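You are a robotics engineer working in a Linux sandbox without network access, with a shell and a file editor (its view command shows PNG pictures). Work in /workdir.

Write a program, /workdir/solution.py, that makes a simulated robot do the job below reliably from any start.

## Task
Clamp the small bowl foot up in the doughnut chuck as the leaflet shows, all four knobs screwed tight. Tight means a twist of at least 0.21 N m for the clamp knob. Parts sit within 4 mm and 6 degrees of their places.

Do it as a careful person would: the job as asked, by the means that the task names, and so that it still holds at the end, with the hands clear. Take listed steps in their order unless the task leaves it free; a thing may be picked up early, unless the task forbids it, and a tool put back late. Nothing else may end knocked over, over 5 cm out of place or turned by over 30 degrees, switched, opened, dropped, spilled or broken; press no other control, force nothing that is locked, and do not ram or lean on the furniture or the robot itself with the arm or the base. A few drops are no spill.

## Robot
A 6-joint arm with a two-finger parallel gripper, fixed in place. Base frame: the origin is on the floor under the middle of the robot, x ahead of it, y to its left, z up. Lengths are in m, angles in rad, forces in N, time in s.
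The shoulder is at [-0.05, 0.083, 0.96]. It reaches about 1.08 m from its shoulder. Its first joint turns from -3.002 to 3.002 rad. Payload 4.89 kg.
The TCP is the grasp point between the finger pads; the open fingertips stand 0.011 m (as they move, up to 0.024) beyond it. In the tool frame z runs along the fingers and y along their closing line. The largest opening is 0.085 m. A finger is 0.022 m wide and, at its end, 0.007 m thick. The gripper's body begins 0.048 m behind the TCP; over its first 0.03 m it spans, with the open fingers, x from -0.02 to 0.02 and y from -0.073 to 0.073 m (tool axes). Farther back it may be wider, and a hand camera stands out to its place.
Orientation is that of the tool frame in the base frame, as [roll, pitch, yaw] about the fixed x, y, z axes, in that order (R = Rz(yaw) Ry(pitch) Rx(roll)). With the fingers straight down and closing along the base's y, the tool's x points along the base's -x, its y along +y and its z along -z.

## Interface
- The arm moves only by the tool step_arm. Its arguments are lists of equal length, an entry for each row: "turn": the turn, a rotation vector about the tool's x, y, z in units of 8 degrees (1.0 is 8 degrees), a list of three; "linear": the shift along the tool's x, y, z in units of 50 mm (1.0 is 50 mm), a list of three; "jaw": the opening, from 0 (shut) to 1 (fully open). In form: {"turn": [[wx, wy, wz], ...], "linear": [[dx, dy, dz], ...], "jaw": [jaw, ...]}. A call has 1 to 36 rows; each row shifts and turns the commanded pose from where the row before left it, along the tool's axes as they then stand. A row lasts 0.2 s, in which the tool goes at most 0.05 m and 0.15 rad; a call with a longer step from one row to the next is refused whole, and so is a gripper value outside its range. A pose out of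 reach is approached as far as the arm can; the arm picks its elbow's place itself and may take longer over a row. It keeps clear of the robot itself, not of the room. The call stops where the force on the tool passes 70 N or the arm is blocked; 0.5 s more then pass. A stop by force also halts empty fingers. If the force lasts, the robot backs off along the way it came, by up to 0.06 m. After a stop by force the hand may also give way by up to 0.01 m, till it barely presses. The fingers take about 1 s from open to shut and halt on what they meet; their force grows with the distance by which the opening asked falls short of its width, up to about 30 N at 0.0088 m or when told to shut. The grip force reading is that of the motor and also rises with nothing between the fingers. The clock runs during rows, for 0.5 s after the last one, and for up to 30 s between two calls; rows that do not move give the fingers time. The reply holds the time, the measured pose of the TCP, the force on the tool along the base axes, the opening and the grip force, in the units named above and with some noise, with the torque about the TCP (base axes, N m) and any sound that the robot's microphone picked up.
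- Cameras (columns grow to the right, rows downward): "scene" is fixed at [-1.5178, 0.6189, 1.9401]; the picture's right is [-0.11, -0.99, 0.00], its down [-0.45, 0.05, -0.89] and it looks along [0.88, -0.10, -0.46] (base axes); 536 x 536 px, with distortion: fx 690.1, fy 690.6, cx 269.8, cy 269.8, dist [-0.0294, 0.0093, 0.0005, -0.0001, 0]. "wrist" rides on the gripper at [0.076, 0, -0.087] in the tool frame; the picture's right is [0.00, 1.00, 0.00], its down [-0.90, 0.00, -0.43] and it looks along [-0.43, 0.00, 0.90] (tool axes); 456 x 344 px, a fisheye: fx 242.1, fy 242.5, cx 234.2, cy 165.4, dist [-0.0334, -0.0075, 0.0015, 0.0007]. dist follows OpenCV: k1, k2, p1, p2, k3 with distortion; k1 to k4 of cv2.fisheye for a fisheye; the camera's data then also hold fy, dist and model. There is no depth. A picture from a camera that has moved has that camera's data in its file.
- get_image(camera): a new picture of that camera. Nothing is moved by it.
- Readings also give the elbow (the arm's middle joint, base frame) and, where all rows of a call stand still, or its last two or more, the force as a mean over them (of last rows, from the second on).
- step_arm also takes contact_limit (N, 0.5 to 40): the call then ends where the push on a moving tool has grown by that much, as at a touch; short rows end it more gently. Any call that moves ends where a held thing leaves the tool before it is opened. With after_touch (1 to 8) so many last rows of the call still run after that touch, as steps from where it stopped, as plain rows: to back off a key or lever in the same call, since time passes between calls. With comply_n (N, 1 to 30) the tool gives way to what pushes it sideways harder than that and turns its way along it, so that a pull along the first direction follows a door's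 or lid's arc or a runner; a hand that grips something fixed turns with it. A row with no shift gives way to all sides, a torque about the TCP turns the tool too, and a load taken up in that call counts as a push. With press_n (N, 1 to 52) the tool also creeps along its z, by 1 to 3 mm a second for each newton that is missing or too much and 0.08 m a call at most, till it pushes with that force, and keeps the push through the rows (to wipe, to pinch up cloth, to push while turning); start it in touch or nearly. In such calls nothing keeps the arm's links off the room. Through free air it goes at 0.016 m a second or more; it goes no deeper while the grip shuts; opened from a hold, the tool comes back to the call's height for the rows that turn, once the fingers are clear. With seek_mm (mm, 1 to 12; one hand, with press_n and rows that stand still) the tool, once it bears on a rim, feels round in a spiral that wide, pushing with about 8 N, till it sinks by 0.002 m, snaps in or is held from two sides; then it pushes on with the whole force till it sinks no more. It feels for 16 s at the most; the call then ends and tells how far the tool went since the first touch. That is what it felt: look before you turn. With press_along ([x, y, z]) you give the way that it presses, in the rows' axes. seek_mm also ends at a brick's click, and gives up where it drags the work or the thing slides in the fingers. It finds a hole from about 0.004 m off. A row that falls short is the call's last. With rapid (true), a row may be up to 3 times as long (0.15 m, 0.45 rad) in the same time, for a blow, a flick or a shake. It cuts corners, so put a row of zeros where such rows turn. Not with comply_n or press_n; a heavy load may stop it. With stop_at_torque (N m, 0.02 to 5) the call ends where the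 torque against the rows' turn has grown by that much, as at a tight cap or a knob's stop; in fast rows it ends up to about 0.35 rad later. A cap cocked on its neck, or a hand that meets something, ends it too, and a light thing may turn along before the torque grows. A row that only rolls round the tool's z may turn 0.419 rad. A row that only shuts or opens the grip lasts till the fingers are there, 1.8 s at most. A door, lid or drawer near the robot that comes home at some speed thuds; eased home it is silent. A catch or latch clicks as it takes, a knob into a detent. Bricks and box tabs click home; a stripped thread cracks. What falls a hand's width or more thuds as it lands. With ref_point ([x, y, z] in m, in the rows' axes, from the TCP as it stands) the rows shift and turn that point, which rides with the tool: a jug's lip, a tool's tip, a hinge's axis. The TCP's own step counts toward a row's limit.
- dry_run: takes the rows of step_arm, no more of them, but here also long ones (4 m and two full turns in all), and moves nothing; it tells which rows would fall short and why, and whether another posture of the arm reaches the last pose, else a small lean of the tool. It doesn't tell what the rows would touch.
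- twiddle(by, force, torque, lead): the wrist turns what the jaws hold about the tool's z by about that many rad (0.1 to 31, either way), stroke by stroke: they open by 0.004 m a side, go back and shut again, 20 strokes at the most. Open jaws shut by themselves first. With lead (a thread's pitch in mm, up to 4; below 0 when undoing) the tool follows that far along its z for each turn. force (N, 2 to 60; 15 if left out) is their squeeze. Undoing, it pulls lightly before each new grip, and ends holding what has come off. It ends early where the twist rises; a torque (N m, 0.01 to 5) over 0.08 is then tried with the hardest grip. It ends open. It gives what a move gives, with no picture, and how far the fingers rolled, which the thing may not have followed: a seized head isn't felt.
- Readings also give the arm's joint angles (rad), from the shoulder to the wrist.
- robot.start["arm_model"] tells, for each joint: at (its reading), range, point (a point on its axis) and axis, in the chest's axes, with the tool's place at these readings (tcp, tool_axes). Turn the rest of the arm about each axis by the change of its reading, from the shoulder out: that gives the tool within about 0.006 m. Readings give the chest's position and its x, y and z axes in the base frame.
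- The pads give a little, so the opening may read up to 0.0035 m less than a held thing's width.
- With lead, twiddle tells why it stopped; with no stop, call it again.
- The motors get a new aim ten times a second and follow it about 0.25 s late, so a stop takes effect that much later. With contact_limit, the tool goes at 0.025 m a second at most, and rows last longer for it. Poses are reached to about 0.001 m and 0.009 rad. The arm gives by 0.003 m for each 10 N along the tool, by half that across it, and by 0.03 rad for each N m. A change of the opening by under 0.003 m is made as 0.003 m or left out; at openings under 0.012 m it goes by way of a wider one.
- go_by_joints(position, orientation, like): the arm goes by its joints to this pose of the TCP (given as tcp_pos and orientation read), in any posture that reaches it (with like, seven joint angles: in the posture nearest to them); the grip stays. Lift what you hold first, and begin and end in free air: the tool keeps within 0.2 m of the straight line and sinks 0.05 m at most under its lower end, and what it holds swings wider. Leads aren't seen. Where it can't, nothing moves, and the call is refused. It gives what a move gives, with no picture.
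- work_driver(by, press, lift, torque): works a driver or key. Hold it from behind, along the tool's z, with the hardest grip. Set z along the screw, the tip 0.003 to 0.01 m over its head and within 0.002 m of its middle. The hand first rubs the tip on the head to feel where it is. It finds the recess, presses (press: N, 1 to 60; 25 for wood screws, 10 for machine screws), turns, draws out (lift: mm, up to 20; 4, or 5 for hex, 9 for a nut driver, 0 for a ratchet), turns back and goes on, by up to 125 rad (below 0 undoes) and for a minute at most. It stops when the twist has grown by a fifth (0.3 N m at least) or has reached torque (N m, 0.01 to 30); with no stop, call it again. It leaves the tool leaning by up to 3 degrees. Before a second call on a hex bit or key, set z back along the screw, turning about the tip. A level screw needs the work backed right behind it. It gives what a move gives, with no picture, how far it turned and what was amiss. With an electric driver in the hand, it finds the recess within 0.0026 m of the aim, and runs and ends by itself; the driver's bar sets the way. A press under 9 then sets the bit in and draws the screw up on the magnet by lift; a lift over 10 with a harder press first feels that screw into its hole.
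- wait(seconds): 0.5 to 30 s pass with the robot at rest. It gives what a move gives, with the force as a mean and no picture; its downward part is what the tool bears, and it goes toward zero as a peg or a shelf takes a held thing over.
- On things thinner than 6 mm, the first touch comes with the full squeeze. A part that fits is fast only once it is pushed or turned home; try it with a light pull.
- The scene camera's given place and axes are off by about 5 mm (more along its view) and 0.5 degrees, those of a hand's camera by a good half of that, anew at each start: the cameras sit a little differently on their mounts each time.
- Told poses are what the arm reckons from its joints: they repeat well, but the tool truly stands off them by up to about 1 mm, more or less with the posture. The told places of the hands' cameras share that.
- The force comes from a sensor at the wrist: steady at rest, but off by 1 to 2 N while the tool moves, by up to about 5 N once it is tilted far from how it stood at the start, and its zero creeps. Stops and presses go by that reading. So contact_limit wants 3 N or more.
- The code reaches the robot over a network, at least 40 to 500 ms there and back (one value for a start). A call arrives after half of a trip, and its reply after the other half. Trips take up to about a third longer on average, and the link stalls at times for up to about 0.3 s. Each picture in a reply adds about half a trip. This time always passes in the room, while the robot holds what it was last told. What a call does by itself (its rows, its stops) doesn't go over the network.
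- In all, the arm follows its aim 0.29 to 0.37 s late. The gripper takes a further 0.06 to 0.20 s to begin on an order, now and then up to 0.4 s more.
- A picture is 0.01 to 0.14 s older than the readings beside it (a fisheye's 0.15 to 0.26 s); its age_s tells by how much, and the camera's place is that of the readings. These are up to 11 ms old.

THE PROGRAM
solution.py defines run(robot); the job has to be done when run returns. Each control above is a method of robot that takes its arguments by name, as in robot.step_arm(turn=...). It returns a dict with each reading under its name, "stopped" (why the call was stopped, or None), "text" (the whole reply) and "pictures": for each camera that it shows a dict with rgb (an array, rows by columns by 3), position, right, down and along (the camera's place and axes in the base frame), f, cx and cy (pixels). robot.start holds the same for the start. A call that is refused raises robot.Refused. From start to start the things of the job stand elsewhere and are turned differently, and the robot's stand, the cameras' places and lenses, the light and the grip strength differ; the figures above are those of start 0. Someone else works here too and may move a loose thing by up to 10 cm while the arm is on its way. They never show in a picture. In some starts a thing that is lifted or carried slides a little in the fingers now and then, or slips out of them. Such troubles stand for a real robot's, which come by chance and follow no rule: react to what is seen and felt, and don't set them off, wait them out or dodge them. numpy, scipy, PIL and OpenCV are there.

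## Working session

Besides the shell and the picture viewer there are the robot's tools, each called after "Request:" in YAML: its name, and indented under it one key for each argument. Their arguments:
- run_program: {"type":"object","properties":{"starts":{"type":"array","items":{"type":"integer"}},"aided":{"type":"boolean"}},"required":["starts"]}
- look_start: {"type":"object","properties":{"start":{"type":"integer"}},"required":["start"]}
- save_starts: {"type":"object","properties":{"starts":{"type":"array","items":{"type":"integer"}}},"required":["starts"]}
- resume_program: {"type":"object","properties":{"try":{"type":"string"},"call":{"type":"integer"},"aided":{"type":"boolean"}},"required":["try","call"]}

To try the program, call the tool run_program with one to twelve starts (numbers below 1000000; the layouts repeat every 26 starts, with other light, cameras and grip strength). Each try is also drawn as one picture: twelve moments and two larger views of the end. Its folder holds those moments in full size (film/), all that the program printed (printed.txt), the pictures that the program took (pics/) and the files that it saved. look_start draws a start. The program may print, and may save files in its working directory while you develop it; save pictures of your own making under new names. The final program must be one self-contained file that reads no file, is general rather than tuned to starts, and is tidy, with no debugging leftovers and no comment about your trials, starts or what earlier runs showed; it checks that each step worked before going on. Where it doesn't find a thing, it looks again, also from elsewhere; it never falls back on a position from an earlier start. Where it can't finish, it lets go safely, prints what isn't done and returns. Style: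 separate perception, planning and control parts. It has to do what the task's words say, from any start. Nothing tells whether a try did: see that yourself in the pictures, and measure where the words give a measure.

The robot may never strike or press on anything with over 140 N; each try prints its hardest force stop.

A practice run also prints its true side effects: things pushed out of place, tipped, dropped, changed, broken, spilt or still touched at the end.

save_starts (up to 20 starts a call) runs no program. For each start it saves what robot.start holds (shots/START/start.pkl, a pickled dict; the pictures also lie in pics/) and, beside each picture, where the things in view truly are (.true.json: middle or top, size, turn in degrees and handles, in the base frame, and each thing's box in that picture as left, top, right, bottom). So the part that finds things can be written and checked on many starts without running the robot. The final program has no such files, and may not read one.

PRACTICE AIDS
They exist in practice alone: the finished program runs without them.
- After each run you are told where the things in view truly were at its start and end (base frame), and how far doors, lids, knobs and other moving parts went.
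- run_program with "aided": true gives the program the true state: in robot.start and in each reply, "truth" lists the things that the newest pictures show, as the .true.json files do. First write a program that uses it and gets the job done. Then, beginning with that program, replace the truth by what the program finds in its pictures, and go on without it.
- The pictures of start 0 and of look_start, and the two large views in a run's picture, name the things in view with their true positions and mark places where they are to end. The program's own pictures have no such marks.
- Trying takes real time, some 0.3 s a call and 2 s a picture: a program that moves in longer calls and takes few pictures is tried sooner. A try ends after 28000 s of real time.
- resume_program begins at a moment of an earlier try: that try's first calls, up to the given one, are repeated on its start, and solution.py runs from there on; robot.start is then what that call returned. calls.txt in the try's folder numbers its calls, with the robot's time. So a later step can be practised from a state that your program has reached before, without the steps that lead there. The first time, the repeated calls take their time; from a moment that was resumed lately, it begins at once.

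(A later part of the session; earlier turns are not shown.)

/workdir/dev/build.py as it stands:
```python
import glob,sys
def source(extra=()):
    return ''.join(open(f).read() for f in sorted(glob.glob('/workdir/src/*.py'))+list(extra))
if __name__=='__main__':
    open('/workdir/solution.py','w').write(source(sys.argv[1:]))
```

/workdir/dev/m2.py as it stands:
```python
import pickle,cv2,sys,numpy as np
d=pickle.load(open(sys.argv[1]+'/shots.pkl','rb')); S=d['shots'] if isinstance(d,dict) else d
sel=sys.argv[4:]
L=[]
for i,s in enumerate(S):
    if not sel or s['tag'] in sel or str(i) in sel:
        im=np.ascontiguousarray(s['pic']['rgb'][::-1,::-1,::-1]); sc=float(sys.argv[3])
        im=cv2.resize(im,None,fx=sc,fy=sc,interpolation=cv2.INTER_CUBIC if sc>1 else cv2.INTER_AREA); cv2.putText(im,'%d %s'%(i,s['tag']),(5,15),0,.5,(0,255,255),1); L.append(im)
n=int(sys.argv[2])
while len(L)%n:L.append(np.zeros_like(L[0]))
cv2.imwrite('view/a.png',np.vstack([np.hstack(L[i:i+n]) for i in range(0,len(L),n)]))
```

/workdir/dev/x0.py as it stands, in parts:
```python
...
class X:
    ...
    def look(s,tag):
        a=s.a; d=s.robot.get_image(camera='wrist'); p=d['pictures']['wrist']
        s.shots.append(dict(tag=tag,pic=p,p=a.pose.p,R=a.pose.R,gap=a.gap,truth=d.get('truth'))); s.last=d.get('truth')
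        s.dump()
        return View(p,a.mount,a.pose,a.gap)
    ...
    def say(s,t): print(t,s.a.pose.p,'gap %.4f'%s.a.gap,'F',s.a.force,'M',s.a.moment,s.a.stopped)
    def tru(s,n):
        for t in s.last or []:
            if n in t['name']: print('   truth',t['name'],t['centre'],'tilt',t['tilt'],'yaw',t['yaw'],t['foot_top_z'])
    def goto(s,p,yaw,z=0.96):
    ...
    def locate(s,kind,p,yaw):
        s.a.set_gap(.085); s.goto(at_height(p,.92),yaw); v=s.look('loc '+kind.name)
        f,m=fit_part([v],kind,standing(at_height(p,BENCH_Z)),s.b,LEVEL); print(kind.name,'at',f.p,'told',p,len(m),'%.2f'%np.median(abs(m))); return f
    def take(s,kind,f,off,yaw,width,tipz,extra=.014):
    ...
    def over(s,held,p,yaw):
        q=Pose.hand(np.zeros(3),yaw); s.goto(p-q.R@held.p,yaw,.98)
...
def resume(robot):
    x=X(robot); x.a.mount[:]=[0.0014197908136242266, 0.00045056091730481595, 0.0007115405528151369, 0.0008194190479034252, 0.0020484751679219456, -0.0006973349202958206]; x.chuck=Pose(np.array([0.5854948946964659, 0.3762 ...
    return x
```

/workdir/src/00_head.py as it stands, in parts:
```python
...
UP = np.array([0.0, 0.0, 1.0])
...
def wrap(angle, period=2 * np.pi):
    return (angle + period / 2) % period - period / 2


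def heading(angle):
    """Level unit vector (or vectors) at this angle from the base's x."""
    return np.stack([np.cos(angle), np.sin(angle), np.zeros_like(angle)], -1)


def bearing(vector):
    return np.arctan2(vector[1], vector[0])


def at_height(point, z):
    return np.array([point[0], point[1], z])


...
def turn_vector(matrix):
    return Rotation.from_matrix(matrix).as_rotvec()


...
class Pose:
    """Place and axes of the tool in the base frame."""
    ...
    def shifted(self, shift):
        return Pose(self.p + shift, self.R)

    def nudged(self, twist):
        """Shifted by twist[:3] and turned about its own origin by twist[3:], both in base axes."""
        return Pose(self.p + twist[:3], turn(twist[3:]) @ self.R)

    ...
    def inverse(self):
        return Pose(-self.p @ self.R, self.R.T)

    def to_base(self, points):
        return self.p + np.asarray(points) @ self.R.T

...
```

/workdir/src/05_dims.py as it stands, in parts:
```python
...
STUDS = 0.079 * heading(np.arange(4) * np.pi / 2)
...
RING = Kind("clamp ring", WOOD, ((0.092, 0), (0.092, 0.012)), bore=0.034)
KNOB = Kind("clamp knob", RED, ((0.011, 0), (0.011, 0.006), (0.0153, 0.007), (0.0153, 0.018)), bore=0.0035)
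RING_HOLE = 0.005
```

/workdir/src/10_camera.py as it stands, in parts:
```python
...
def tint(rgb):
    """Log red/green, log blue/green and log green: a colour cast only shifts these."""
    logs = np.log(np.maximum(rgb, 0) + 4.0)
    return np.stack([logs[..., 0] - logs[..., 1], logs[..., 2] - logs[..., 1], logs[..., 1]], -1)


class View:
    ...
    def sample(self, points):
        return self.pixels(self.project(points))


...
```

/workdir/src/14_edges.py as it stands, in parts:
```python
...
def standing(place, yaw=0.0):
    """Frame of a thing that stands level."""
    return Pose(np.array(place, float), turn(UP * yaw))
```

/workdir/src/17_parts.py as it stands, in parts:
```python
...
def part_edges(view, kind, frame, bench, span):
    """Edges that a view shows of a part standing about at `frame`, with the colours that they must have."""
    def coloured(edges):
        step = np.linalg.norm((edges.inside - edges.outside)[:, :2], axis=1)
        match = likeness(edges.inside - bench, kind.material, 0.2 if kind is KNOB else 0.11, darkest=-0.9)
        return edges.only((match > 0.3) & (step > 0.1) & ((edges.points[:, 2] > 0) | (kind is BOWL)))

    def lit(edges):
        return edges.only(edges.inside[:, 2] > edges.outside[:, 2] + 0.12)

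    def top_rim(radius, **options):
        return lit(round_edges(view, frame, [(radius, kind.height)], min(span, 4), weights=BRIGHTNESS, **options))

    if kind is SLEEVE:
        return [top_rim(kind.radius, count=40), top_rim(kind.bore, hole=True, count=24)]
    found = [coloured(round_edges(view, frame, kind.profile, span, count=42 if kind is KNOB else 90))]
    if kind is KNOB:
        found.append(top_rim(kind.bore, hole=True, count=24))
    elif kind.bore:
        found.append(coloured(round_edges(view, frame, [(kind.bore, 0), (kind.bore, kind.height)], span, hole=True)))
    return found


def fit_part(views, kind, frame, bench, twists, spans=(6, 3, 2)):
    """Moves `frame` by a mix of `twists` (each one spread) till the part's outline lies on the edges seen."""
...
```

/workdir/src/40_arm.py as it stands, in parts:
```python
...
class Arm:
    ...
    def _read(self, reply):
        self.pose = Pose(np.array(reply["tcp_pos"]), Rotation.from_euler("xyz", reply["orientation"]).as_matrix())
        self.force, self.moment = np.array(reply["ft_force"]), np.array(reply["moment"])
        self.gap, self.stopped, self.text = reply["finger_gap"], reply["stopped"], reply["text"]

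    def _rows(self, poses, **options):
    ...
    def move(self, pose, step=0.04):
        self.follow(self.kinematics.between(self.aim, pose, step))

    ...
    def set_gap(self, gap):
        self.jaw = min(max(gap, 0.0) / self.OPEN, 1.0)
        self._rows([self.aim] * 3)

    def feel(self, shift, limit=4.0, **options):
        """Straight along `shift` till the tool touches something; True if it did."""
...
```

Request:
resume_program:
  try: "011_start22"
  call: 69
  aided: true

```text
start 22: the program ran to its end; ended at 360 s after 140 calls; force stops 0; side effects: none; picture: runs/012_start22/film.png
truly, at the start (base frame, m): centring block middle [0.717, 0.245, 0.76], turned -42.0 degrees; rim pad middle [0.303, 0.739, 0.744], turned -101.0 degrees; small tenoned bowl middle [0.536, 0.219, 0.77], turned 68.0 degrees; cork collar middle [0.155, 0.612, 0.744], turned -43.0 degrees; clamp ring middle [0.451, 0.56, 0.746], turned -45.0 degrees; stop sleeve middle [0.707, 0.096, 0.771], turned -37.0 degrees; stop sleeve middle [0.878, 0.327, 0.771], turned -124.0 degrees; stop sleeve middle [0.802, 0.301, 0.771], turned 51.0 degrees; stop sleeve middle [0.673, 0.149, 0.771], turned 78.0 degrees; clamp knob middle [0.455, 0.352, 0.749], turned 0.0 degrees; clamp knob middle [0.415, 0.399, 0.749], turned 17.0 degrees; clamp knob middle [0.353, 0.473, 0.749], turned 133.0 degrees; clamp knob middle [0.239, 0.539, 0.749], turned -60.0 degrees
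truly, at the end (base frame, m): rim pad middle [0.585, 0.376, 0.8], turned -102.0 degrees; small tenoned bowl middle [0.586, 0.377, 0.834], turned 69.0 degrees; cork collar middle [0.586, 0.377, 0.854], turned -43.0 degrees; clamp ring middle [0.451, 0.56, 0.746], turned -45.0 degrees; stop sleeve middle [0.507, 0.377, 0.827], turned -82.0 degrees; stop sleeve middle [0.585, 0.297, 0.827], turned -79.0 degrees; stop sleeve middle [0.586, 0.455, 0.827], turned 96.0 degrees; stop sleeve middle [0.664, 0.377, 0.827], turned 33.0 degrees; clamp knob middle [0.455, 0.352, 0.749], turned 0.0 degrees; clamp knob middle [0.415, 0.399, 0.749], turned 17.0 degrees; clamp knob middle [0.353, 0.473, 0.749], turned 133.0 degrees; clamp knob middle [0.239, 0.539, 0.749], turned -60.0 degrees; doughnut chuck leaflet middle [0.685, 0.569, 0.887], turned -45.0 degrees
 [0.878, 0.327, 0.771] tilt 0 yaw -124.0 [0.74, 0.802]
   truth stop sleeve [0.586, 0.455, 0.827] tilt 0 yaw 96.0 [0.796, 0.858]
   truth stop sleeve [0.664, 0.377, 0.827] tilt 0 yaw 33.0 [0.796, 0.858]
stop sleeve at [0.8783 0.3273 0.74  ] told [0.878 0.327 0.74 ] 61 0.21
grip [0.8787 0.3273 0.8047] gap 0.0189 F [ 0.4 -0.2 -0.3] M [0.03 0.07 0.01] None
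lifted [0.8784 0.3277 0.9597] gap 0.0189 F [ 0.7 -0.3 -1.8] M [ 0.04  0.07 -0.01] None
   truth stop sleeve [0.507, 0.377, 0.827] tilt 0 yaw -82.0 [0.796, 0.858]
   truth stop sleeve [0.878, 0.327, 0.926] tilt 0 yaw -124.0 [0.895, 0.957]
   truth stop sleeve [0.586, 0.455, 0.827] tilt 0 yaw 96.0 [0.796, 0.858]
   truth stop sleeve [0.664, 0.377, 0.827] tilt 0 yaw 33.0 [0.796, 0.858]
   in hand [0.0007 0.0002 0.0647] [-0.0002 -0.0002  0.065 ] 17 0.22 [0.8788 0.3279 0.8947]
   truth stop sleeve [0.507, 0.377, 0.827] tilt 0 yaw -82.0 [0.796, 0.858]
   truth stop sleeve [0.588, 0.297, 0.918] tilt 0 yaw -79.0 [0.886, 0.949]
   truth stop sleeve [0.586, 0.455, 0.827] tilt 0 yaw 96.0 [0.796, 0.858]
   truth stop sleeve [0.664, 0.377, 0.827] tilt 0 yaw 33.0 [0.796, 0.858]
True
down [0.589  0.2979 0.9444] gap 0.0189 F [ 1.2  0.1 -0.3] M [-0.02  0.09  0.02] stopped in row 4: the force on the tool changed by as much as was asked; the commanded pose now lies on the row's line, as far along as the tool got
time_s: 354.9
tcp_pos: [0.5855, 0.2977, 0.8649]
orientation: [3.126, -0.009, -1.571]
ft_force: [0.6, -0.1, -0.5]
mean force: [0.54, -0.15, 1.47]
moment: [0.04, 0.07, 0.02]
finger_gap: 0.0189
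gripper_force: 26.0
joint angles: [0.293, 0.438, 0.0, 1.778, 2.201, 1.576, -1.276]
elbow: [0.231, 0.059, 1.3451]
joints allow a turn about the tool's z of: [4.189, -1.745]
the tool went since the first touch: [-0.0036, 0.0, -0.0796]
chest position: [0.0002, 0.0, 0.96]
chest axes: [[1.0, 0.0, 0.0], [0.0, 1.0, 0.0], [0.0, 0.0, 1.0]]
seek [0.5855 0.2977 0.8649] gap 0.0189 F [ 0.6 -0.1 -0.5] M [0.04 0.07 0.02] None
True
down [0.5856 0.2977 0.8605] gap 0.0189 F [ 0.8 -0.5  0.1] M [0.08 0.07 0.  ] stopped in row 3: the force on the tool changed by as much as was asked; the commanded pose now lies on the row's line, as far along as the tool got
   truth stop sleeve [0.507, 0.377, 0.827] tilt 0 yaw -82.0 [0.796, 0.858]
   truth stop sleeve [0.585, 0.297, 0.827] tilt 0 yaw -79.0 [0.796, 0.858]
   truth stop sleeve [0.586, 0.455, 0.827] tilt 0 yaw 96.0 [0.796, 0.858]
   truth stop sleeve [0.664, 0.377, 0.827] tilt 0 yaw 33.0 [0.796, 0.858]
```

```bash
cd /workdir; grep -v "truth stop" runs/012_start22/printed.txt | cut -c1-130 | grep -v "^\(chest\|elbow\|joint\|time\|orient\|moment\|finger\|gripper\|ft_\)" | head -60; python3 dev/m2.py runs/012_start22 4 0.9 3 4 6 7 8 9 11 12 13 14 22 23 24 25 26 27
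```

```text
bowl at [0.5497 0.2047 0.74  ] told [0.55  0.205 0.74 ] 90 0.18
grip [0.5496 0.2051 0.8104] gap 0.0439 F [ 0.2 -0.6  0.3] M [0.14 0.04 0.02] None
lifted [0.5492 0.205  0.96  ] gap 0.0439 F [ 0.4 -0.7 -1.3] M [ 0.11  0.05 -0.01] None
   truth small tenoned bowl [0.549, 0.205, 0.919] tilt 0 yaw 69.0 [0.889, 0.949]
   in hand [ 0.0002 -0.0005  0.0704] [0.0001 0.     0.0702] 48 0.16 [0.549  0.205  0.8898]
   truth small tenoned bowl [0.585, 0.377, 0.871] tilt 0 yaw 69.0 [0.841, 0.901]
True
down [0.5858 0.3767 0.8746] gap 0.0439 F [0.5 0.  0.9] M [0.09 0.1  0.02] stopped in row 11: the force on the tool changed by as m
   truth small tenoned bowl [0.586, 0.377, 0.834] tilt 0 yaw 69.0 [0.804, 0.864]
cork collar at [0.1551 0.6113 0.74  ] told [0.155 0.612 0.74 ] 100 0.13
grip [0.1781 0.5885 0.7683] gap 0.0228 F [ 0.7 -0.8  0.6] M [0.09 0.09 0.  ] None
lifted [0.1779 0.5882 0.9609] gap 0.0228 F [ 0.4 -0.7 -1.1] M [ 0.08  0.07 -0.02] None
   truth cork collar [0.155, 0.612, 0.937] tilt 0 yaw -44.0 [0.933, 0.941]
   in hand [0.0001 0.0323 0.0284] [-0.0007  0.0325  0.028 ] 40 0.12 [0.1554 0.6117 0.933 ]
   truth cork collar [0.586, 0.376, 0.875] tilt 0 yaw -44.0 [0.871, 0.879]
True
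down [0.6081 0.3529 0.8881] gap 0.0228 F [ 1.2 -0.5  0.7] M [0.09 0.11 0.  ] stopped in row 5: the force on the tool changed by as
   truth cork collar [0.586, 0.377, 0.854] tilt 0 yaw -43.0 [0.85, 0.858]
stop sleeve at [0.6726 0.1489 0.74  ] told [0.673 0.149 0.74 ] 59 0.17
grip [0.6728 0.1486 0.805 ] gap 0.0189 F [ 0.2 -0.6  0. ] M [0.07 0.04 0.01] None
lifted [0.672  0.1487 0.9598] gap 0.0189 F [ 0.6 -0.1 -1.2] M [ 0.    0.08 -0.02] None
   in hand [0.     0.0002 0.065 ] [-0.0004 -0.0001  0.0651] 14 0.32 [0.6724 0.1491 0.8947]
True
down [0.6642 0.3761 0.8612] gap 0.0189 F [ 0.2 -0.1  0.8] M [ 0.01 -0.06  0.  ] stopped in row 24: the force on the tool changed b
stop sleeve at [0.802  0.3013 0.74  ] told [0.802 0.301 0.74 ] 62 0.17
grip [0.802  0.3015 0.805 ] gap 0.0189 F [-0.4 -0.3  0.3] M [ 0.02 -0.07  0.02] None
lifted [0.802  0.3015 0.9593] gap 0.0189 F [ 0.5 -0.4 -0.8] M [0.04 0.05 0.  ] None
   in hand [ 0.0002 -0.0004  0.065 ] [-0.0006 -0.0002  0.0655] 15 0.31 [0.8025 0.3021 0.8938]
True
down [0.5866 0.4547 0.9439] gap 0.0189 F [ 0.5 -0.2 -1. ] M [ 0.02  0.06 -0.01] stopped in row 4: the force on the tool changed by
tcp_pos: [0.5861, 0.4551, 0.8638]
mean force: [-0.18, 0.03, -0.23]
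seek [0.5861 0.4551 0.8638] gap 0.0189 F [-0.4  0.  -0.1] M [ 0.01 -0.04  0.01] None
True
down [0.5862 0.4553 0.8609] gap 0.0189 F [ 0.4 -0.1  0.2] M [0.03 0.05 0.01] stopped in row 3: the force on the tool changed by as
stop sleeve at [0.7072 0.096  0.74  ] told [0.707 0.096 0.74 ] 60 0.21
grip [0.7079 0.0955 0.8049] gap 0.0189 F [ 0.6 -0.1 -0.4] M [-0.01  0.08  0.  ] None
lifted [0.7073 0.0957 0.9595] gap 0.0189 F [ 0.8 -0.4 -1.4] M [0.06 0.1  0.  ] None
   in hand [0.0002 0.0006 0.0649] [-0.0002 -0.0002  0.065 ] 14 0.26 [0.7075 0.0959 0.8945]
True
down [0.5085 0.3762 0.9431] gap 0.0189 F [ 0.8 -0.4 -1.8] M [0.03 0.11 0.  ] stopped in row 4: the force on the tool changed by as
tcp_pos: [0.5079, 0.3762, 0.8631]
mean force: [-2.68, -0.72, 0.21]
seek [0.5079 0.3762 0.8631] gap 0.0189 F [-3.4 -0.9  0. ] M [0.02 0.03 0.  ] None
True
down [0.5079 0.376  0.8607] gap 0.0189 F [-0.7 -0.5  0. ] M [ 0.07 -0.06  0.  ] stopped in row 3: the force on the tool changed by
stop sleeve at [0.8783 0.3273 0.74  ] told [0.878 0.327 0.74 ] 61 0.21
grip [0.8787 0.3273 0.8047] gap 0.0189 F [ 0.4 -0.2 -0.3] M [0.03 0.07 0.01] None
lifted [0.8784 0.3277 0.9597] gap 0.0189 F [ 0.7 -0.3 -1.8] M [ 0.04  0.07 -0.01] None
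   in hand [0.0007 0.0002 0.0647] [-0.0002 -0.0002  0.065 ] 17 0.22 [0.8788 0.3279 0.8947]
True
down [0.589  0.2979 0.9444] gap 0.0189 F [ 1.2  0.1 -0.3] M [-0.02  0.09  0.02] stopped in row 4: the force on the tool changed by
tcp_pos: [0.5855, 0.2977, 0.8649]
mean force: [0.54, -0.15, 1.47]
the tool went since the first touch: [-0.0036, 0.0, -0.0796]
seek [0.5855 0.2977 0.8649] gap 0.0189 F [ 0.6 -0.1 -0.5] M [0.04 0.07 0.02] None
True
down [0.5856 0.2977 0.8605] gap 0.0189 F [ 0.8 -0.5  0.1] M [0.08 0.07 0.  ] stopped in row 3: the force on the tool changed by as
```

View /workdir/view/a.png

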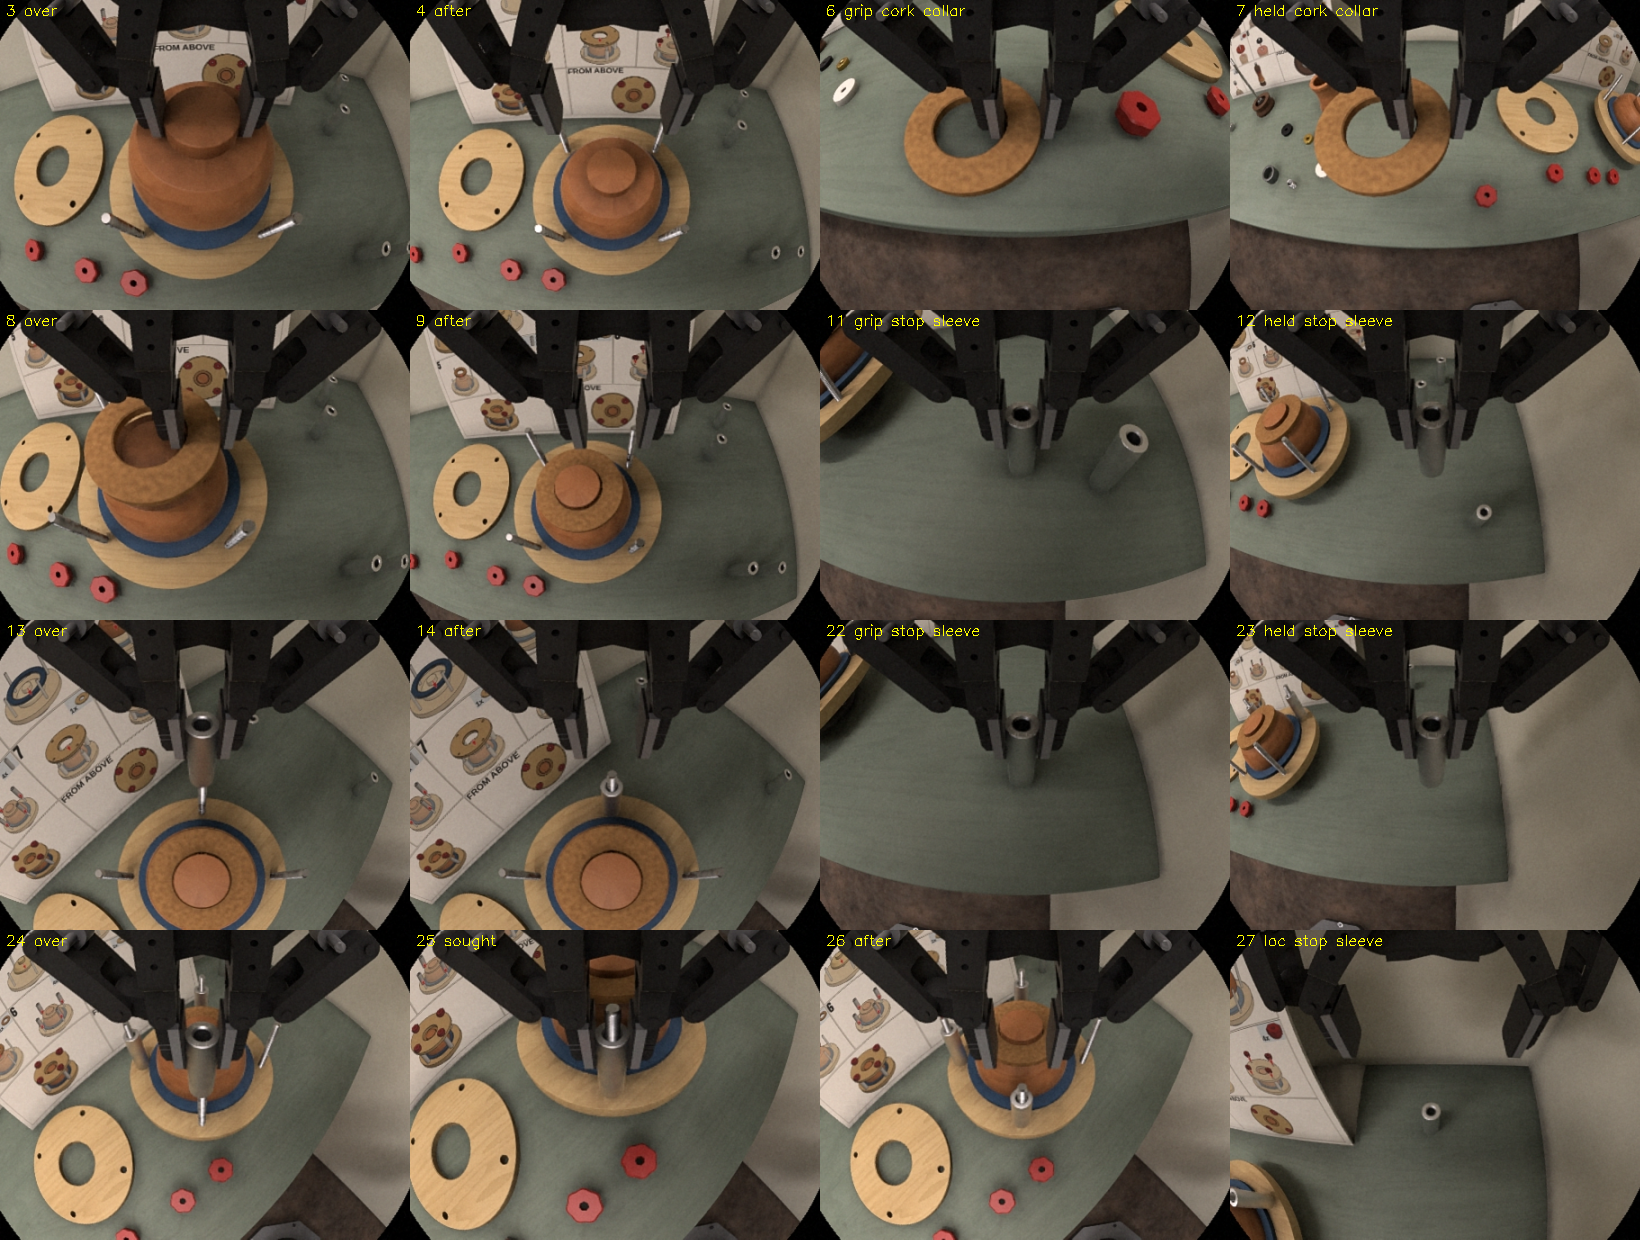

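```bash
cd /workdir; cat >> src/17_parts.py <<'E'


def ring_yaw(views, frame, bench):
    """The clamp ring's frame, turned so that one of its four small holes lies on the x axis."""
    yaws = np.radians(np.arange(-45, 45, 0.5))
    holes = np.linalg.norm(STUDS[0]) * heading(yaws[:, None] + np.arange(4) * np.pi / 2) + RING.height * UP
    score = np.zeros(len(yaws))
    for view in views:
        colours, seen = view.sample(frame.to_base(holes))
        shade = tint(colours)
        usual = np.median(shade[seen], 0)
        score += np.sum(seen * np.minimum(np.linalg.norm(shade - usual, axis=-1), 0.5), 1)
    return frame @ standing(np.zeros(3), yaws[ndimage.gaussian_filter1d(score, 5, mode="wrap").argmax()])
E
python3 - <<'E'
s=open('/workdir/src/17_parts.py').read()
s=s.replace('''span, hole=True)))
    return found''','''span, hole=True)))
    if kind is RING and span <= 3:
        found += [top_rim(RING_HOLE, hole=True, count=20, middle=stud) for stud in STUDS]
    return found''')
open('/workdir/src/17_parts.py','w').write(s)
E
cat > dev/x2.py <<'E'
def run(robot):
    x=resume(robot); a=x.a; C=x.chuck.p; syaw=np.pi/4; L=heading(x.yaw+np.pi/2); P=lambda *p:np.array([*p,.74])
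    f=x.locate(RING,P(.451,.56),x.yaw); v=x.look('ring'); f=ring_yaw([v],f,x.b); print(np.degrees(bearing(f.R[:,0])))
    f,m=fit_part([v],RING,f,x.b,np.diag([.003,.003,0,0,0,.03])[[0,1,5]],(3,2)); ry=bearing(f.R[:,0]); print(f.p,np.degrees(ry),len(m),np.median(abs(m)))
    yaw=x.yaw+wrap(ry+np.pi/4-x.yaw,np.pi/2)
    h=x.take(RING,f,heading(yaw+np.pi/2)*.062,yaw,.060,.003)
    v=x.look('held'); g,m=fit_part([v],RING,a.pose@h,x.b,np.diag([.002,.002,.002,.02,.02,.02]),(3,2)); h=a.pose.inverse()@g; print(g.p,np.degrees(turn_vector(g.R)),len(m),np.median(abs(m)))
    k=np.round((bearing(g.R[:,0])+wrap(np.pi/4-yaw))/(np.pi/2))*np.pi/2
    goal=x.chuck@standing(UP*.092,k); q=goal@h.inverse()
    a.move(Pose(at_height(a.aim.p,.98),a.aim.R)); a.move(Pose(at_height(q.p,.98),q.R)); a.move(q); x.look('over'); x.tru('clamp ring')
    print(a.feel(-UP*.036)); x.say('down'); x.look('down'); x.tru('clamp ring')
    if a.pose.to_base(h.p)[2]>.87:
        a._rows([a.aim]*2,press_n=8,seek_mm=3); x.say('seek'); a.aim=Pose(a.pose.p,a.aim.R); x.look('sought')
    a.set_gap(.064); x.say('open'); a.move(a.aim.shifted(UP*.08)); x.look('after'); x.tru('clamp ring')
    for k,p in enumerate([P(.455,.352),P(.415,.399)]):
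        f=x.locate(KNOB,p,x.yaw); h=x.take(KNOB,f,0,x.yaw-.0,.031,.006)
        S=x.chuck.to_base(STUDS[k]); yaw=np.pi/4
        x.over(h,S+UP*.09+heading(0.)*.002*k,yaw); x.look('over'); x.tru('knob'); print(a.feel(-UP*.016)); x.say('down'); x.look('down'); x.tru('knob')
        for i in range(4):
            r=robot.twiddle(by=20,force=15,torque=.3,lead=1.25); a._read(r); print(r['text'].split('chest')[0].replace('\n',' ; '), r['stopped']); a.aim=a.pose; x.look('tw'); x.tru('knob')
            if r['stopped']: break
        a.set_gap(.045); a.move(a.aim.shifted(UP*.08)); x.look('after'); x.tru('knob')
E
sed -i "s/if n in t\['name'\]: print/if n in t['name'] and t['centre'][2]>.79: print/" dev/x0.py
python3 dev/build.py dev/x0.py dev/x2.py; tail -2 runs/012_start22/calls.txt
```

```text
208 360.0 s step_arm
209 360.2 s get_image
```

Request:
resume_program:
  try: "012_start22"
  call: 208
  aided: true

```text
start 22: the program ran to its end; ended at 529 s after 73 calls; force stops 0; side effects: none; picture: runs/013_start22/film.png
truly, at the start (base frame, m): centring block middle [0.717, 0.245, 0.76], turned -42.0 degrees; rim pad middle [0.303, 0.739, 0.744], turned -101.0 degrees; small tenoned bowl middle [0.536, 0.219, 0.77], turned 68.0 degrees; cork collar middle [0.155, 0.612, 0.744], turned -43.0 degrees; clamp ring middle [0.451, 0.56, 0.746], turned -45.0 degrees; stop sleeve middle [0.707, 0.096, 0.771], turned -37.0 degrees; stop sleeve middle [0.878, 0.327, 0.771], turned -124.0 degrees; stop sleeve middle [0.802, 0.301, 0.771], turned 51.0 degrees; stop sleeve middle [0.673, 0.149, 0.771], turned 78.0 degrees; clamp knob middle [0.455, 0.352, 0.749], turned 0.0 degrees; clamp knob middle [0.415, 0.399, 0.749], turned 17.0 degrees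; clamp knob middle [0.353, 0.473, 0.749], turned 133.0 degrees; clamp knob middle [0.239, 0.539, 0.749], turned -60.0 degrees
truly, at the end (base frame, m): rim pad middle [0.586, 0.376, 0.8], turned -103.0 degrees; small tenoned bowl middle [0.587, 0.377, 0.834], turned 67.0 degrees; cork collar middle [0.588, 0.377, 0.854], turned -47.0 degrees; clamp ring middle [0.585, 0.376, 0.864], turned -46.0 degrees; stop sleeve middle [0.601, 0.227, 0.749], turned -93.0 degrees; stop sleeve middle [0.878, 0.327, 0.771], turned -124.0 degrees; stop sleeve middle [0.586, 0.456, 0.827], turned 96.0 degrees; clamp knob middle [0.839, 0.358, 0.749], turned -168.0 degrees; clamp knob middle [0.586, 0.455, 0.88], turned 23.0 degrees; clamp knob middle [0.353, 0.473, 0.749], turned 133.0 degrees; clamp knob middle [0.239, 0.539, 0.749], turned -60.0 degrees; doughnut chuck leaflet middle [0.685, 0.569, 0.887], turned -45.0 degrees
.1 -0.1 -0.4] M [0.   0.   0.02] None
   truth clamp ring [0.585, 0.376, 0.864] tilt 0 yaw -45.0 [0.858, 0.871]
clamp knob at [0.4556 0.3519 0.74  ] told [0.455 0.352 0.74 ] 66 0.33
grip [0.4576 0.3537 0.7773] gap 0.0320 F [-0.2  2.7 15.9] M [ 0.15 -0.56  0.2 ] None
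lifted [0.457  0.3531 0.9597] gap 0.0320 F [ 0.1 -0.3 -1.4] M [0.02 0.   0.01] None
   truth clamp knob [0.454, 0.351, 0.932] tilt 1 yaw 0.0 [0.922, 0.941]
   in hand [0.0035 0.0005 0.0372] [0.0068 0.0002 0.0315] 28 0.60 [0.452  0.3485 0.9282]
   truth clamp knob [0.667, 0.378, 0.889] tilt 2 yaw 0.0 [0.879, 0.899]
True
down [0.6701 0.3805 0.9171] gap 0.0315 F [ 1.  -0.5 -0.6] M [0.04 0.1  0.02] stopped in row 3: the force on the tool changed by as much as was asked; the commanded pose now lies on the row's line, as far along as the tool got
   truth clamp knob [0.664, 0.375, 0.89] tilt 13 yaw -12.0 [0.876, 0.904]
time_s: 457.8 ; tcp_pos: [0.6701, 0.3821, 0.9121] ; orientation: [-3.14, -0.01, -2.182] ; ft_force: [0.3, -0.8, -0.5] ; mean force: [0.27, -0.85, -0.49] ; moment: [0.11, 0.04, 0.04] ; finger_gap: 0.0 ; gripper_force: 18.9 ; joint angles: [0.375, 0.621, 0.0, 1.344, 1.957, 1.58, -0.585] ; elbow: [0.2879, 0.0968, 1.3052] ;  the grip shut on nothing
clamp knob at [0.4148 0.3998 0.74  ] told [0.415 0.399 0.74 ] 66 0.29
grip [0.4145 0.3993 0.7702] gap 0.0315 F [ 0.7 -0.7 -0.3] M [0.07 0.08 0.02] None
lifted [0.4142 0.3997 0.9601] gap 0.0315 F [ 0.9 -1.2 -1.4] M [ 0.18  0.12 -0.01] None
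   truth clamp knob [0.414, 0.4, 0.939] tilt 0 yaw 17.0 [0.93, 0.948]
   in hand [-0.0007  0.0002  0.0302] [ 0.0013 -0.0001  0.0264] 28 0.78 [0.4133 0.3987 0.9337]
   truth clamp knob [0.588, 0.457, 0.891] tilt 0 yaw 15.0 [0.882, 0.9]
True
down [0.5883 0.4562 0.9105] gap 0.0315 F [ 1.2 -0.2  0.6] M [0.05 0.13 0.02] stopped in row 3: the force on the tool changed by as much as was asked; the commanded pose now lies on the row's line, as far along as the tool got
   truth clamp knob [0.588, 0.457, 0.889] tilt 0 yaw 15.0 [0.88, 0.899]
time_s: 524.5 ; tcp_pos: [0.586, 0.455, 0.9184] ; orientation: [3.14, -0.008, -2.187] ; ft_force: [0.2, -0.4, -0.3] ; mean force: [0.4, -0.49, -0.08] ; moment: [0.04, 0.01, 0.02] ; finger_gap: 0.0 ; gripper_force: 18.6 ; joint angles: [0.52, 0.562, 0.0, 1.426, 1.977, 1.574, -0.435] ; elbow: [0.2531, 0.1189, 1.3199] ;  the grip shut on nothing
   truth clamp knob [0.586, 0.455, 0.88] tilt 0 yaw 23.0 [0.87, 0.889]
   truth clamp knob [0.586, 0.455, 0.88] tilt 0 yaw 23.0 [0.87, 0.889]
```

```bash
cd /workdir; cut -c1-200 runs/013_start22/printed.txt | head -30; python3 dev/m2.py runs/013_start22 4 0.9 0 2 3 5 6 7 8 9 10 11 12 13 14 15 16 17 18 19 20 21 22 23 | head; head -3 runs/013_start22/calls.txt; sed -n 66,72p runs/012_start22/calls.txt
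```

```text
clamp ring at [0.4513 0.5597 0.74  ] told [0.451 0.56  0.74 ] 201 0.11
0.0
[0.4513 0.5597 0.74  ] 0.038495401933538315 201 0.10853576704466873
grip [0.4073 0.6042 0.7632] gap 0.0596 F [ 0.4 -0.7 -0.5] M [ 0.11 -0.04  0.03] None
lifted [0.4073 0.604  0.9605] gap 0.0596 F [ 0.5 -0.1 -3.3] M [0.07 0.14 0.  ] None
   truth clamp ring [0.451, 0.561, 0.938] tilt 1 yaw -43.0 [0.93, 0.946]
   in hand [ 0.0005 -0.0626  0.0231] [-0.0015 -0.0608  0.028 ] 96 0.67 [0.4513 0.5622 0.9321]
[0.4518 0.5616 0.9325] [1.1147 0.6913 1.9878] 122 0.2821850675169324
   truth clamp ring [0.585, 0.376, 0.894] tilt 0 yaw -45.0 [0.887, 0.901]
True
down [0.5417 0.4215 0.8849] gap 0.0596 F [ 0.2 -0.2 -0.1] M [0.   0.02 0.04] stopped in row 9: the force on the tool changed by as much as was asked; the commanded pose now lies on the row's line, as 
   truth clamp ring [0.585, 0.376, 0.864] tilt 0 yaw -45.0 [0.857, 0.871]
open [0.5417 0.4215 0.8849] gap 0.0644 F [ 0.1 -0.1 -0.4] M [0.   0.   0.02] None
   truth clamp ring [0.585, 0.376, 0.864] tilt 0 yaw -45.0 [0.858, 0.871]
clamp knob at [0.4556 0.3519 0.74  ] told [0.455 0.352 0.74 ] 66 0.33
grip [0.4576 0.3537 0.7773] gap 0.0320 F [-0.2  2.7 15.9] M [ 0.15 -0.56  0.2 ] None
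lifted [0.457  0.3531 0.9597] gap 0.0320 F [ 0.1 -0.3 -1.4] M [0.02 0.   0.01] None
   truth clamp knob [0.454, 0.351, 0.932] tilt 1 yaw 0.0 [0.922, 0.941]
   in hand [0.0035 0.0005 0.0372] [0.0068 0.0002 0.0315] 28 0.60 [0.452  0.3485 0.9282]
   truth clamp knob [0.667, 0.378, 0.889] tilt 2 yaw 0.0 [0.879, 0.899]
True
down [0.6701 0.3805 0.9171] gap 0.0315 F [ 1.  -0.5 -0.6] M [0.04 0.1  0.02] stopped in row 3: the force on the tool changed by as much as was asked; the commanded pose now lies on the row's line, as 
   truth clamp knob [0.664, 0.375, 0.89] tilt 13 yaw -12.0 [0.876, 0.904]
time_s: 457.8 ; tcp_pos: [0.6701, 0.3821, 0.9121] ; orientation: [-3.14, -0.01, -2.182] ; ft_force: [0.3, -0.8, -0.5] ; mean force: [0.27, -0.85, -0.49] ; moment: [0.11, 0.04, 0.04] ; finger_gap: 0.0 
clamp knob at [0.4148 0.3998 0.74  ] told [0.415 0.399 0.74 ] 66 0.29
grip [0.4145 0.3993 0.7702] gap 0.0315 F [ 0.7 -0.7 -0.3] M [0.07 0.08 0.02] None
lifted [0.4142 0.3997 0.9601] gap 0.0315 F [ 0.9 -1.2 -1.4] M [ 0.18  0.12 -0.01] None
   truth clamp knob [0.414, 0.4, 0.939] tilt 0 yaw 17.0 [0.93, 0.948]
   in hand [-0.0007  0.0002  0.0302] [ 0.0013 -0.0001  0.0264] 28 0.78 [0.4133 0.3987 0.9337]
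   truth clamp knob [0.588, 0.457, 0.891] tilt 0 yaw 15.0 [0.882, 0.9]
1 2.8 s step_arm
2 2.9 s get_image
3 6.0 s step_arm
66 107.7 s step_arm
67 107.9 s get_image
68 110.1 s step_arm
69 111.5 s step_arm
70 114.1 s step_arm
71 115.5 s step_arm
72 117.0 s step_arm
```

View /workdir/view/a.png

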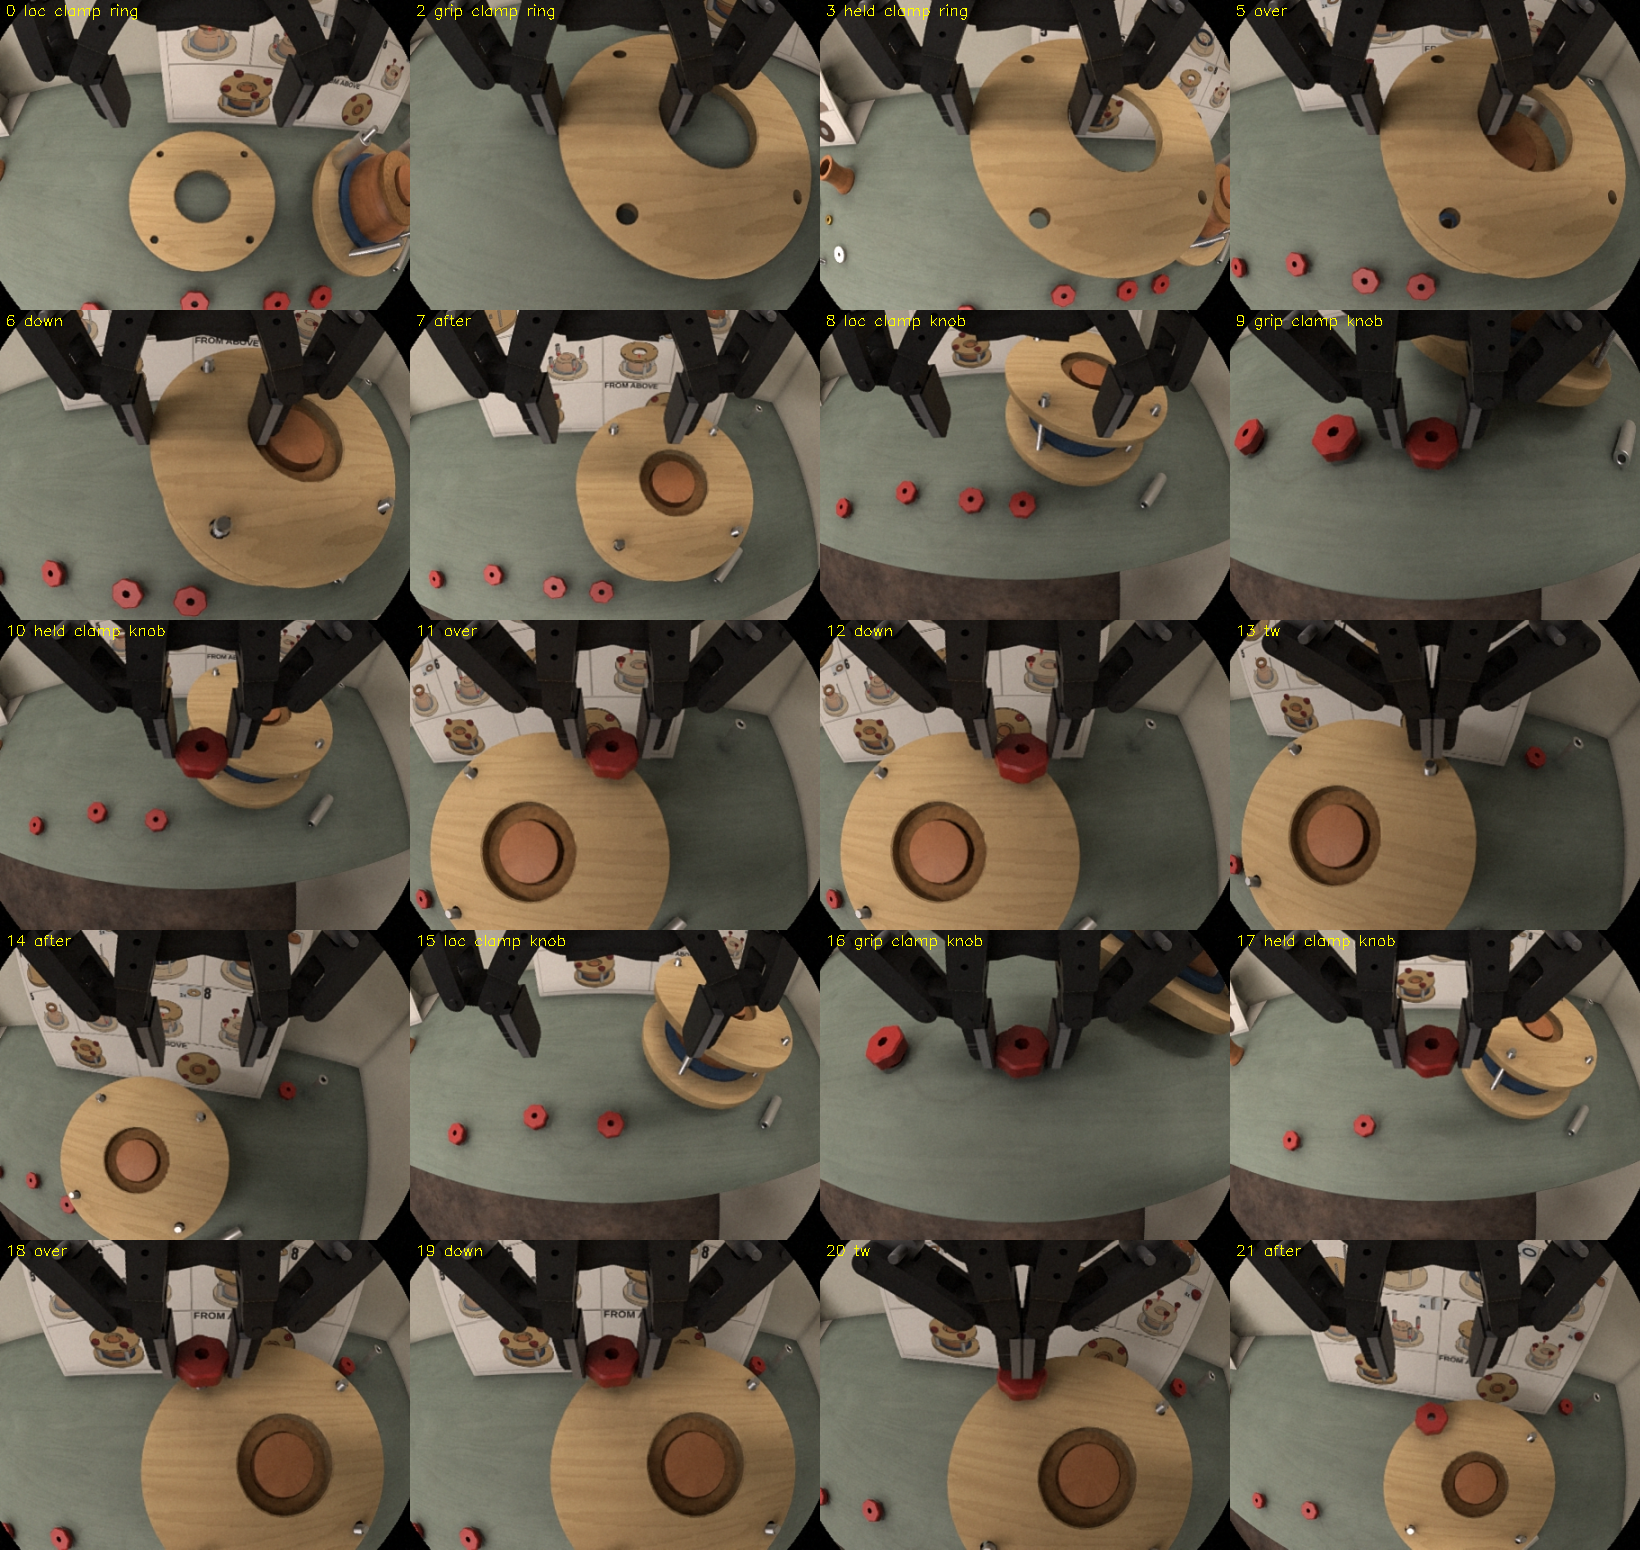

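```bash
cd /workdir; sed -n 222,240p runs/013_start22/calls.txt; cat > dev/x2.py <<'E'
def run(robot):
    x=resume(robot); a=x.a; C=x.chuck.p; syaw=np.pi/4; L=heading(x.yaw+np.pi/2); P=lambda *p:np.array([*p,.74])
    def tw(**k):
        r=robot.twiddle(**k); a._read(r); print('TW',k,' ; '.join(l for l in r['text'].split('\n') if not l.startswith(('chest','elbow','joint ang','ft_','time'))), r['stopped']); a.aim=a.pose; x.look('tw'); x.tru('knob')
    for k,p in [(1,P(.353,.473))]:
        f=x.locate(KNOB,p,x.yaw); h=x.take(KNOB,f,0,x.yaw-.0,.031,.004); h=Pose(np.array([0,0,.0285]),h.R)
        S=x.chuck.to_base(STUDS[k]); yaw=np.pi/4
        x.over(h,S+UP*.09,yaw); x.look('over'); x.tru('knob'); print(a.feel(-UP*.02)); x.say('down'); x.look('down'); x.tru('knob')
        for i in range(3):
            a._rows([a.aim.nudged(np.r_[0,0,0,0,0,-.25*(j+1)]) for j in range(2)]+[a.aim.nudged(np.r_[0,0,0,0,0,-.5])]*2); x.say('roll'); x.look('roll'); x.tru('knob')
        for by in (1,1,3,6): tw(by=by,force=15,torque=.3,lead=1.25)
E
python3 dev/build.py dev/x0.py dev/x2.py
```

```text
222 395.6 s step_arm
223 395.8 s get_image
224 396.1 s get_image
225 397.7 s step_arm
226 400.1 s step_arm
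227 401.8 s step_arm
228 402.0 s get_image
229 404.8 s step_arm
230 405.0 s get_image
231 406.7 s step_arm
232 408.4 s step_arm
233 408.6 s get_image
234 410.5 s step_arm
235 412.3 s step_arm
236 413.8 s step_arm
237 413.9 s get_image
238 416.1 s step_arm
239 417.5 s step_arm
240 419.4 s step_arm
```

Request:
resume_program:
  try: "013_start22"
  call: 232
  aided: true

```text
start 22: the program ran to its end; ended at 518 s after 33 calls; force stops 0; side effects: none; picture: runs/014_start22/film.png
truly, at the start (base frame, m): centring block middle [0.717, 0.245, 0.76], turned -42.0 degrees; rim pad middle [0.303, 0.739, 0.744], turned -101.0 degrees; small tenoned bowl middle [0.536, 0.219, 0.77], turned 68.0 degrees; cork collar middle [0.155, 0.612, 0.744], turned -43.0 degrees; clamp ring middle [0.451, 0.56, 0.746], turned -45.0 degrees; stop sleeve middle [0.707, 0.096, 0.771], turned -37.0 degrees; stop sleeve middle [0.878, 0.327, 0.771], turned -124.0 degrees; stop sleeve middle [0.802, 0.301, 0.771], turned 51.0 degrees; stop sleeve middle [0.673, 0.149, 0.771], turned 78.0 degrees; clamp knob middle [0.455, 0.352, 0.749], turned 0.0 degrees; clamp knob middle [0.415, 0.399, 0.749], turned 17.0 degrees; clamp knob middle [0.353, 0.473, 0.749], turned 133.0 degrees; clamp knob middle [0.239, 0.539, 0.749], turned -60.0 degrees
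truly, at the end (base frame, m): rim pad middle [0.586, 0.376, 0.8], turned -103.0 degrees; small tenoned bowl middle [0.586, 0.377, 0.834], turned 67.0 degrees; cork collar middle [0.586, 0.377, 0.854], turned -47.0 degrees; clamp ring middle [0.586, 0.376, 0.864], turned -45.0 degrees; stop sleeve middle [0.601, 0.227, 0.749], turned -93.0 degrees; stop sleeve middle [0.878, 0.327, 0.771], turned -124.0 degrees; stop sleeve middle [0.586, 0.455, 0.827], turned 97.0 degrees; clamp knob middle [0.455, 0.352, 0.749], turned 0.0 degrees; clamp knob middle [0.415, 0.399, 0.749], turned 17.0 degrees; clamp knob middle [0.585, 0.455, 0.885], turned 137.0 degrees; clamp knob middle [0.239, 0.539, 0.749], turned -60.0 degrees; doughnut chuck leaflet middle [0.685, 0.569, 0.887], turned -45.0 degrees
.02] None
lifted [0.3528 0.4727 0.96  ] gap 0.0320 F [ 0.1 -0.5 -1.4] M [ 0.04  0.01 -0.01] None
   truth clamp knob [0.353, 0.472, 0.941] tilt 0 yaw 133.0 [0.932, 0.95]
   in hand [0.0001 0.0001 0.0282] [ 0.0029 -0.      0.0232] 29 0.80 [0.3508 0.4707 0.9368]
   truth clamp knob [0.584, 0.455, 0.895] tilt 0 yaw 133.0 [0.886, 0.904]
True
down [0.586  0.4552 0.9063] gap 0.0320 F [ 0.4 -0.8 -0.3] M [0.09 0.05 0.03] stopped in row 4: the force on the tool changed by as much as was asked; the commanded pose now lies on the row's line, as far along as the tool got
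   truth clamp knob [0.585, 0.455, 0.887] tilt 0 yaw 133.0 [0.878, 0.896]
roll [0.5861 0.4549 0.9062] gap 0.0320 F [ 3.3 -2.8 -0.4] M [-0.04  0.09  0.04] None
   truth clamp knob [0.585, 0.455, 0.887] tilt 0 yaw 105.0 [0.878, 0.896]
roll [0.586  0.4547 0.9062] gap 0.0320 F [ 2.6 -3.7 -0.2] M [0.08 0.02 0.07] None
   truth clamp knob [0.585, 0.455, 0.887] tilt 0 yaw 76.0 [0.878, 0.896]
roll [0.5858 0.4543 0.9061] gap 0.0320 F [ 2.4 -3.7 -0.3] M [0.04 0.03 0.04] None
   truth clamp knob [0.585, 0.455, 0.887] tilt 0 yaw 48.0 [0.878, 0.896]
TW {'by': 1, 'force': 15, 'torque': 0.3, 'lead': 1.25} tcp_pos: [0.5842, 0.4557, 0.906] ; orientation: [3.138, -0.002, 1.435] ; mean force: [0.87, -1.1, 0.1] ; moment: [0.07, 0.1, 0.02] ; finger_gap: 0.0481 ; gripper_force: 0.1 ; fingers rolled: 0.995 ; strokes: 1 None
   truth clamp knob [0.585, 0.455, 0.887] tilt 0 yaw -10.0 [0.877, 0.896]
TW {'by': 1, 'force': 15, 'torque': 0.3, 'lead': 1.25} tcp_pos: [0.5853, 0.4554, 0.9059] ; orientation: [3.138, -0.002, 1.222] ; mean force: [0.27, -0.62, -0.62] ; moment: [0.09, 0.03, 0.01] ; finger_gap: 0.0481 ; gripper_force: 0.0 ; fingers rolled: 0.995 ; strokes: 1 None
   truth clamp knob [0.585, 0.455, 0.886] tilt 0 yaw -67.0 [0.877, 0.896]
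TW {'by': 3, 'force': 15, 'torque': 0.3, 'lead': 1.25} tcp_pos: [0.5853, 0.4554, 0.9057] ; orientation: [-3.14, 0.004, 1.356] ; mean force: [0.25, -1.01, -0.19] ; moment: [0.15, 0.03, 0.01] ; finger_gap: 0.0481 ; gripper_force: 0.0 ; fingers rolled: 3.002 ; strokes: 3 None
   truth clamp knob [0.585, 0.455, 0.886] tilt 0 yaw 121.0 [0.877, 0.895]
TW {'by': 6, 'force': 15, 'torque': 0.3, 'lead': 1.25} tcp_pos: [0.5854, 0.4551, 0.9052] ; orientation: [-3.135, -0.002, 1.637] ; mean force: [0.91, -0.58, -0.56] ; moment: [0.09, 0.09, 0.01] ; finger_gap: 0.0481 ; gripper_force: 0.0 ; fingers rolled: 6.004 ; strokes: 3 None
   truth clamp knob [0.585, 0.455, 0.885] tilt 0 yaw 137.0 [0.875, 0.894]
```

```bash
cd /workdir; tail -2 runs/014_start22/calls.txt; cat > dev/x2.py <<'E'
def run(robot):
    x=resume(robot); a=x.a; C=x.chuck.p; syaw=np.pi/4; L=heading(x.yaw+np.pi/2); P=lambda *p:np.array([*p,.74])
    def tw(**k):
        r=robot.twiddle(**k); a._read(r); print('TW',k,' ; '.join(l for l in r['text'].split('\n') if not l.startswith(('chest','elbow','joint ang','ft_'))), r['stopped']); a.aim=a.pose; x.look('tw'); x.tru('knob'); return r
    r=tw(by=20,force=15,torque=.35,lead=1.25); print(list(r))
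    r=tw(by=20,force=15,torque=.35,lead=1.25); print(list(r))
    r=tw(by=3,force=30,torque=.35,lead=1.25)
    a.set_gap(0); x.say('shut')
    for j in range(3):
        a._rows([a.aim.nudged(np.r_[0,0,0,0,0,-.02*(j+1)]) for j in range(10)]+[a.aim.nudged(np.r_[0,0,0,0,0,-.2])]*2,stop_at_torque=.35); x.say('roll'); print(a.pose.yaw,a.aim.yaw); x.look('roll'); x.tru('knob')
        if a.stopped: a.aim=a.pose
    a.set_gap(.045); a.move(a.aim.shifted(UP*.05)); x.look('after'); x.tru('knob')
E
python3 dev/build.py dev/x0.py dev/x2.py
```

```text
264 517.9 s twiddle
265 518.1 s get_image
```

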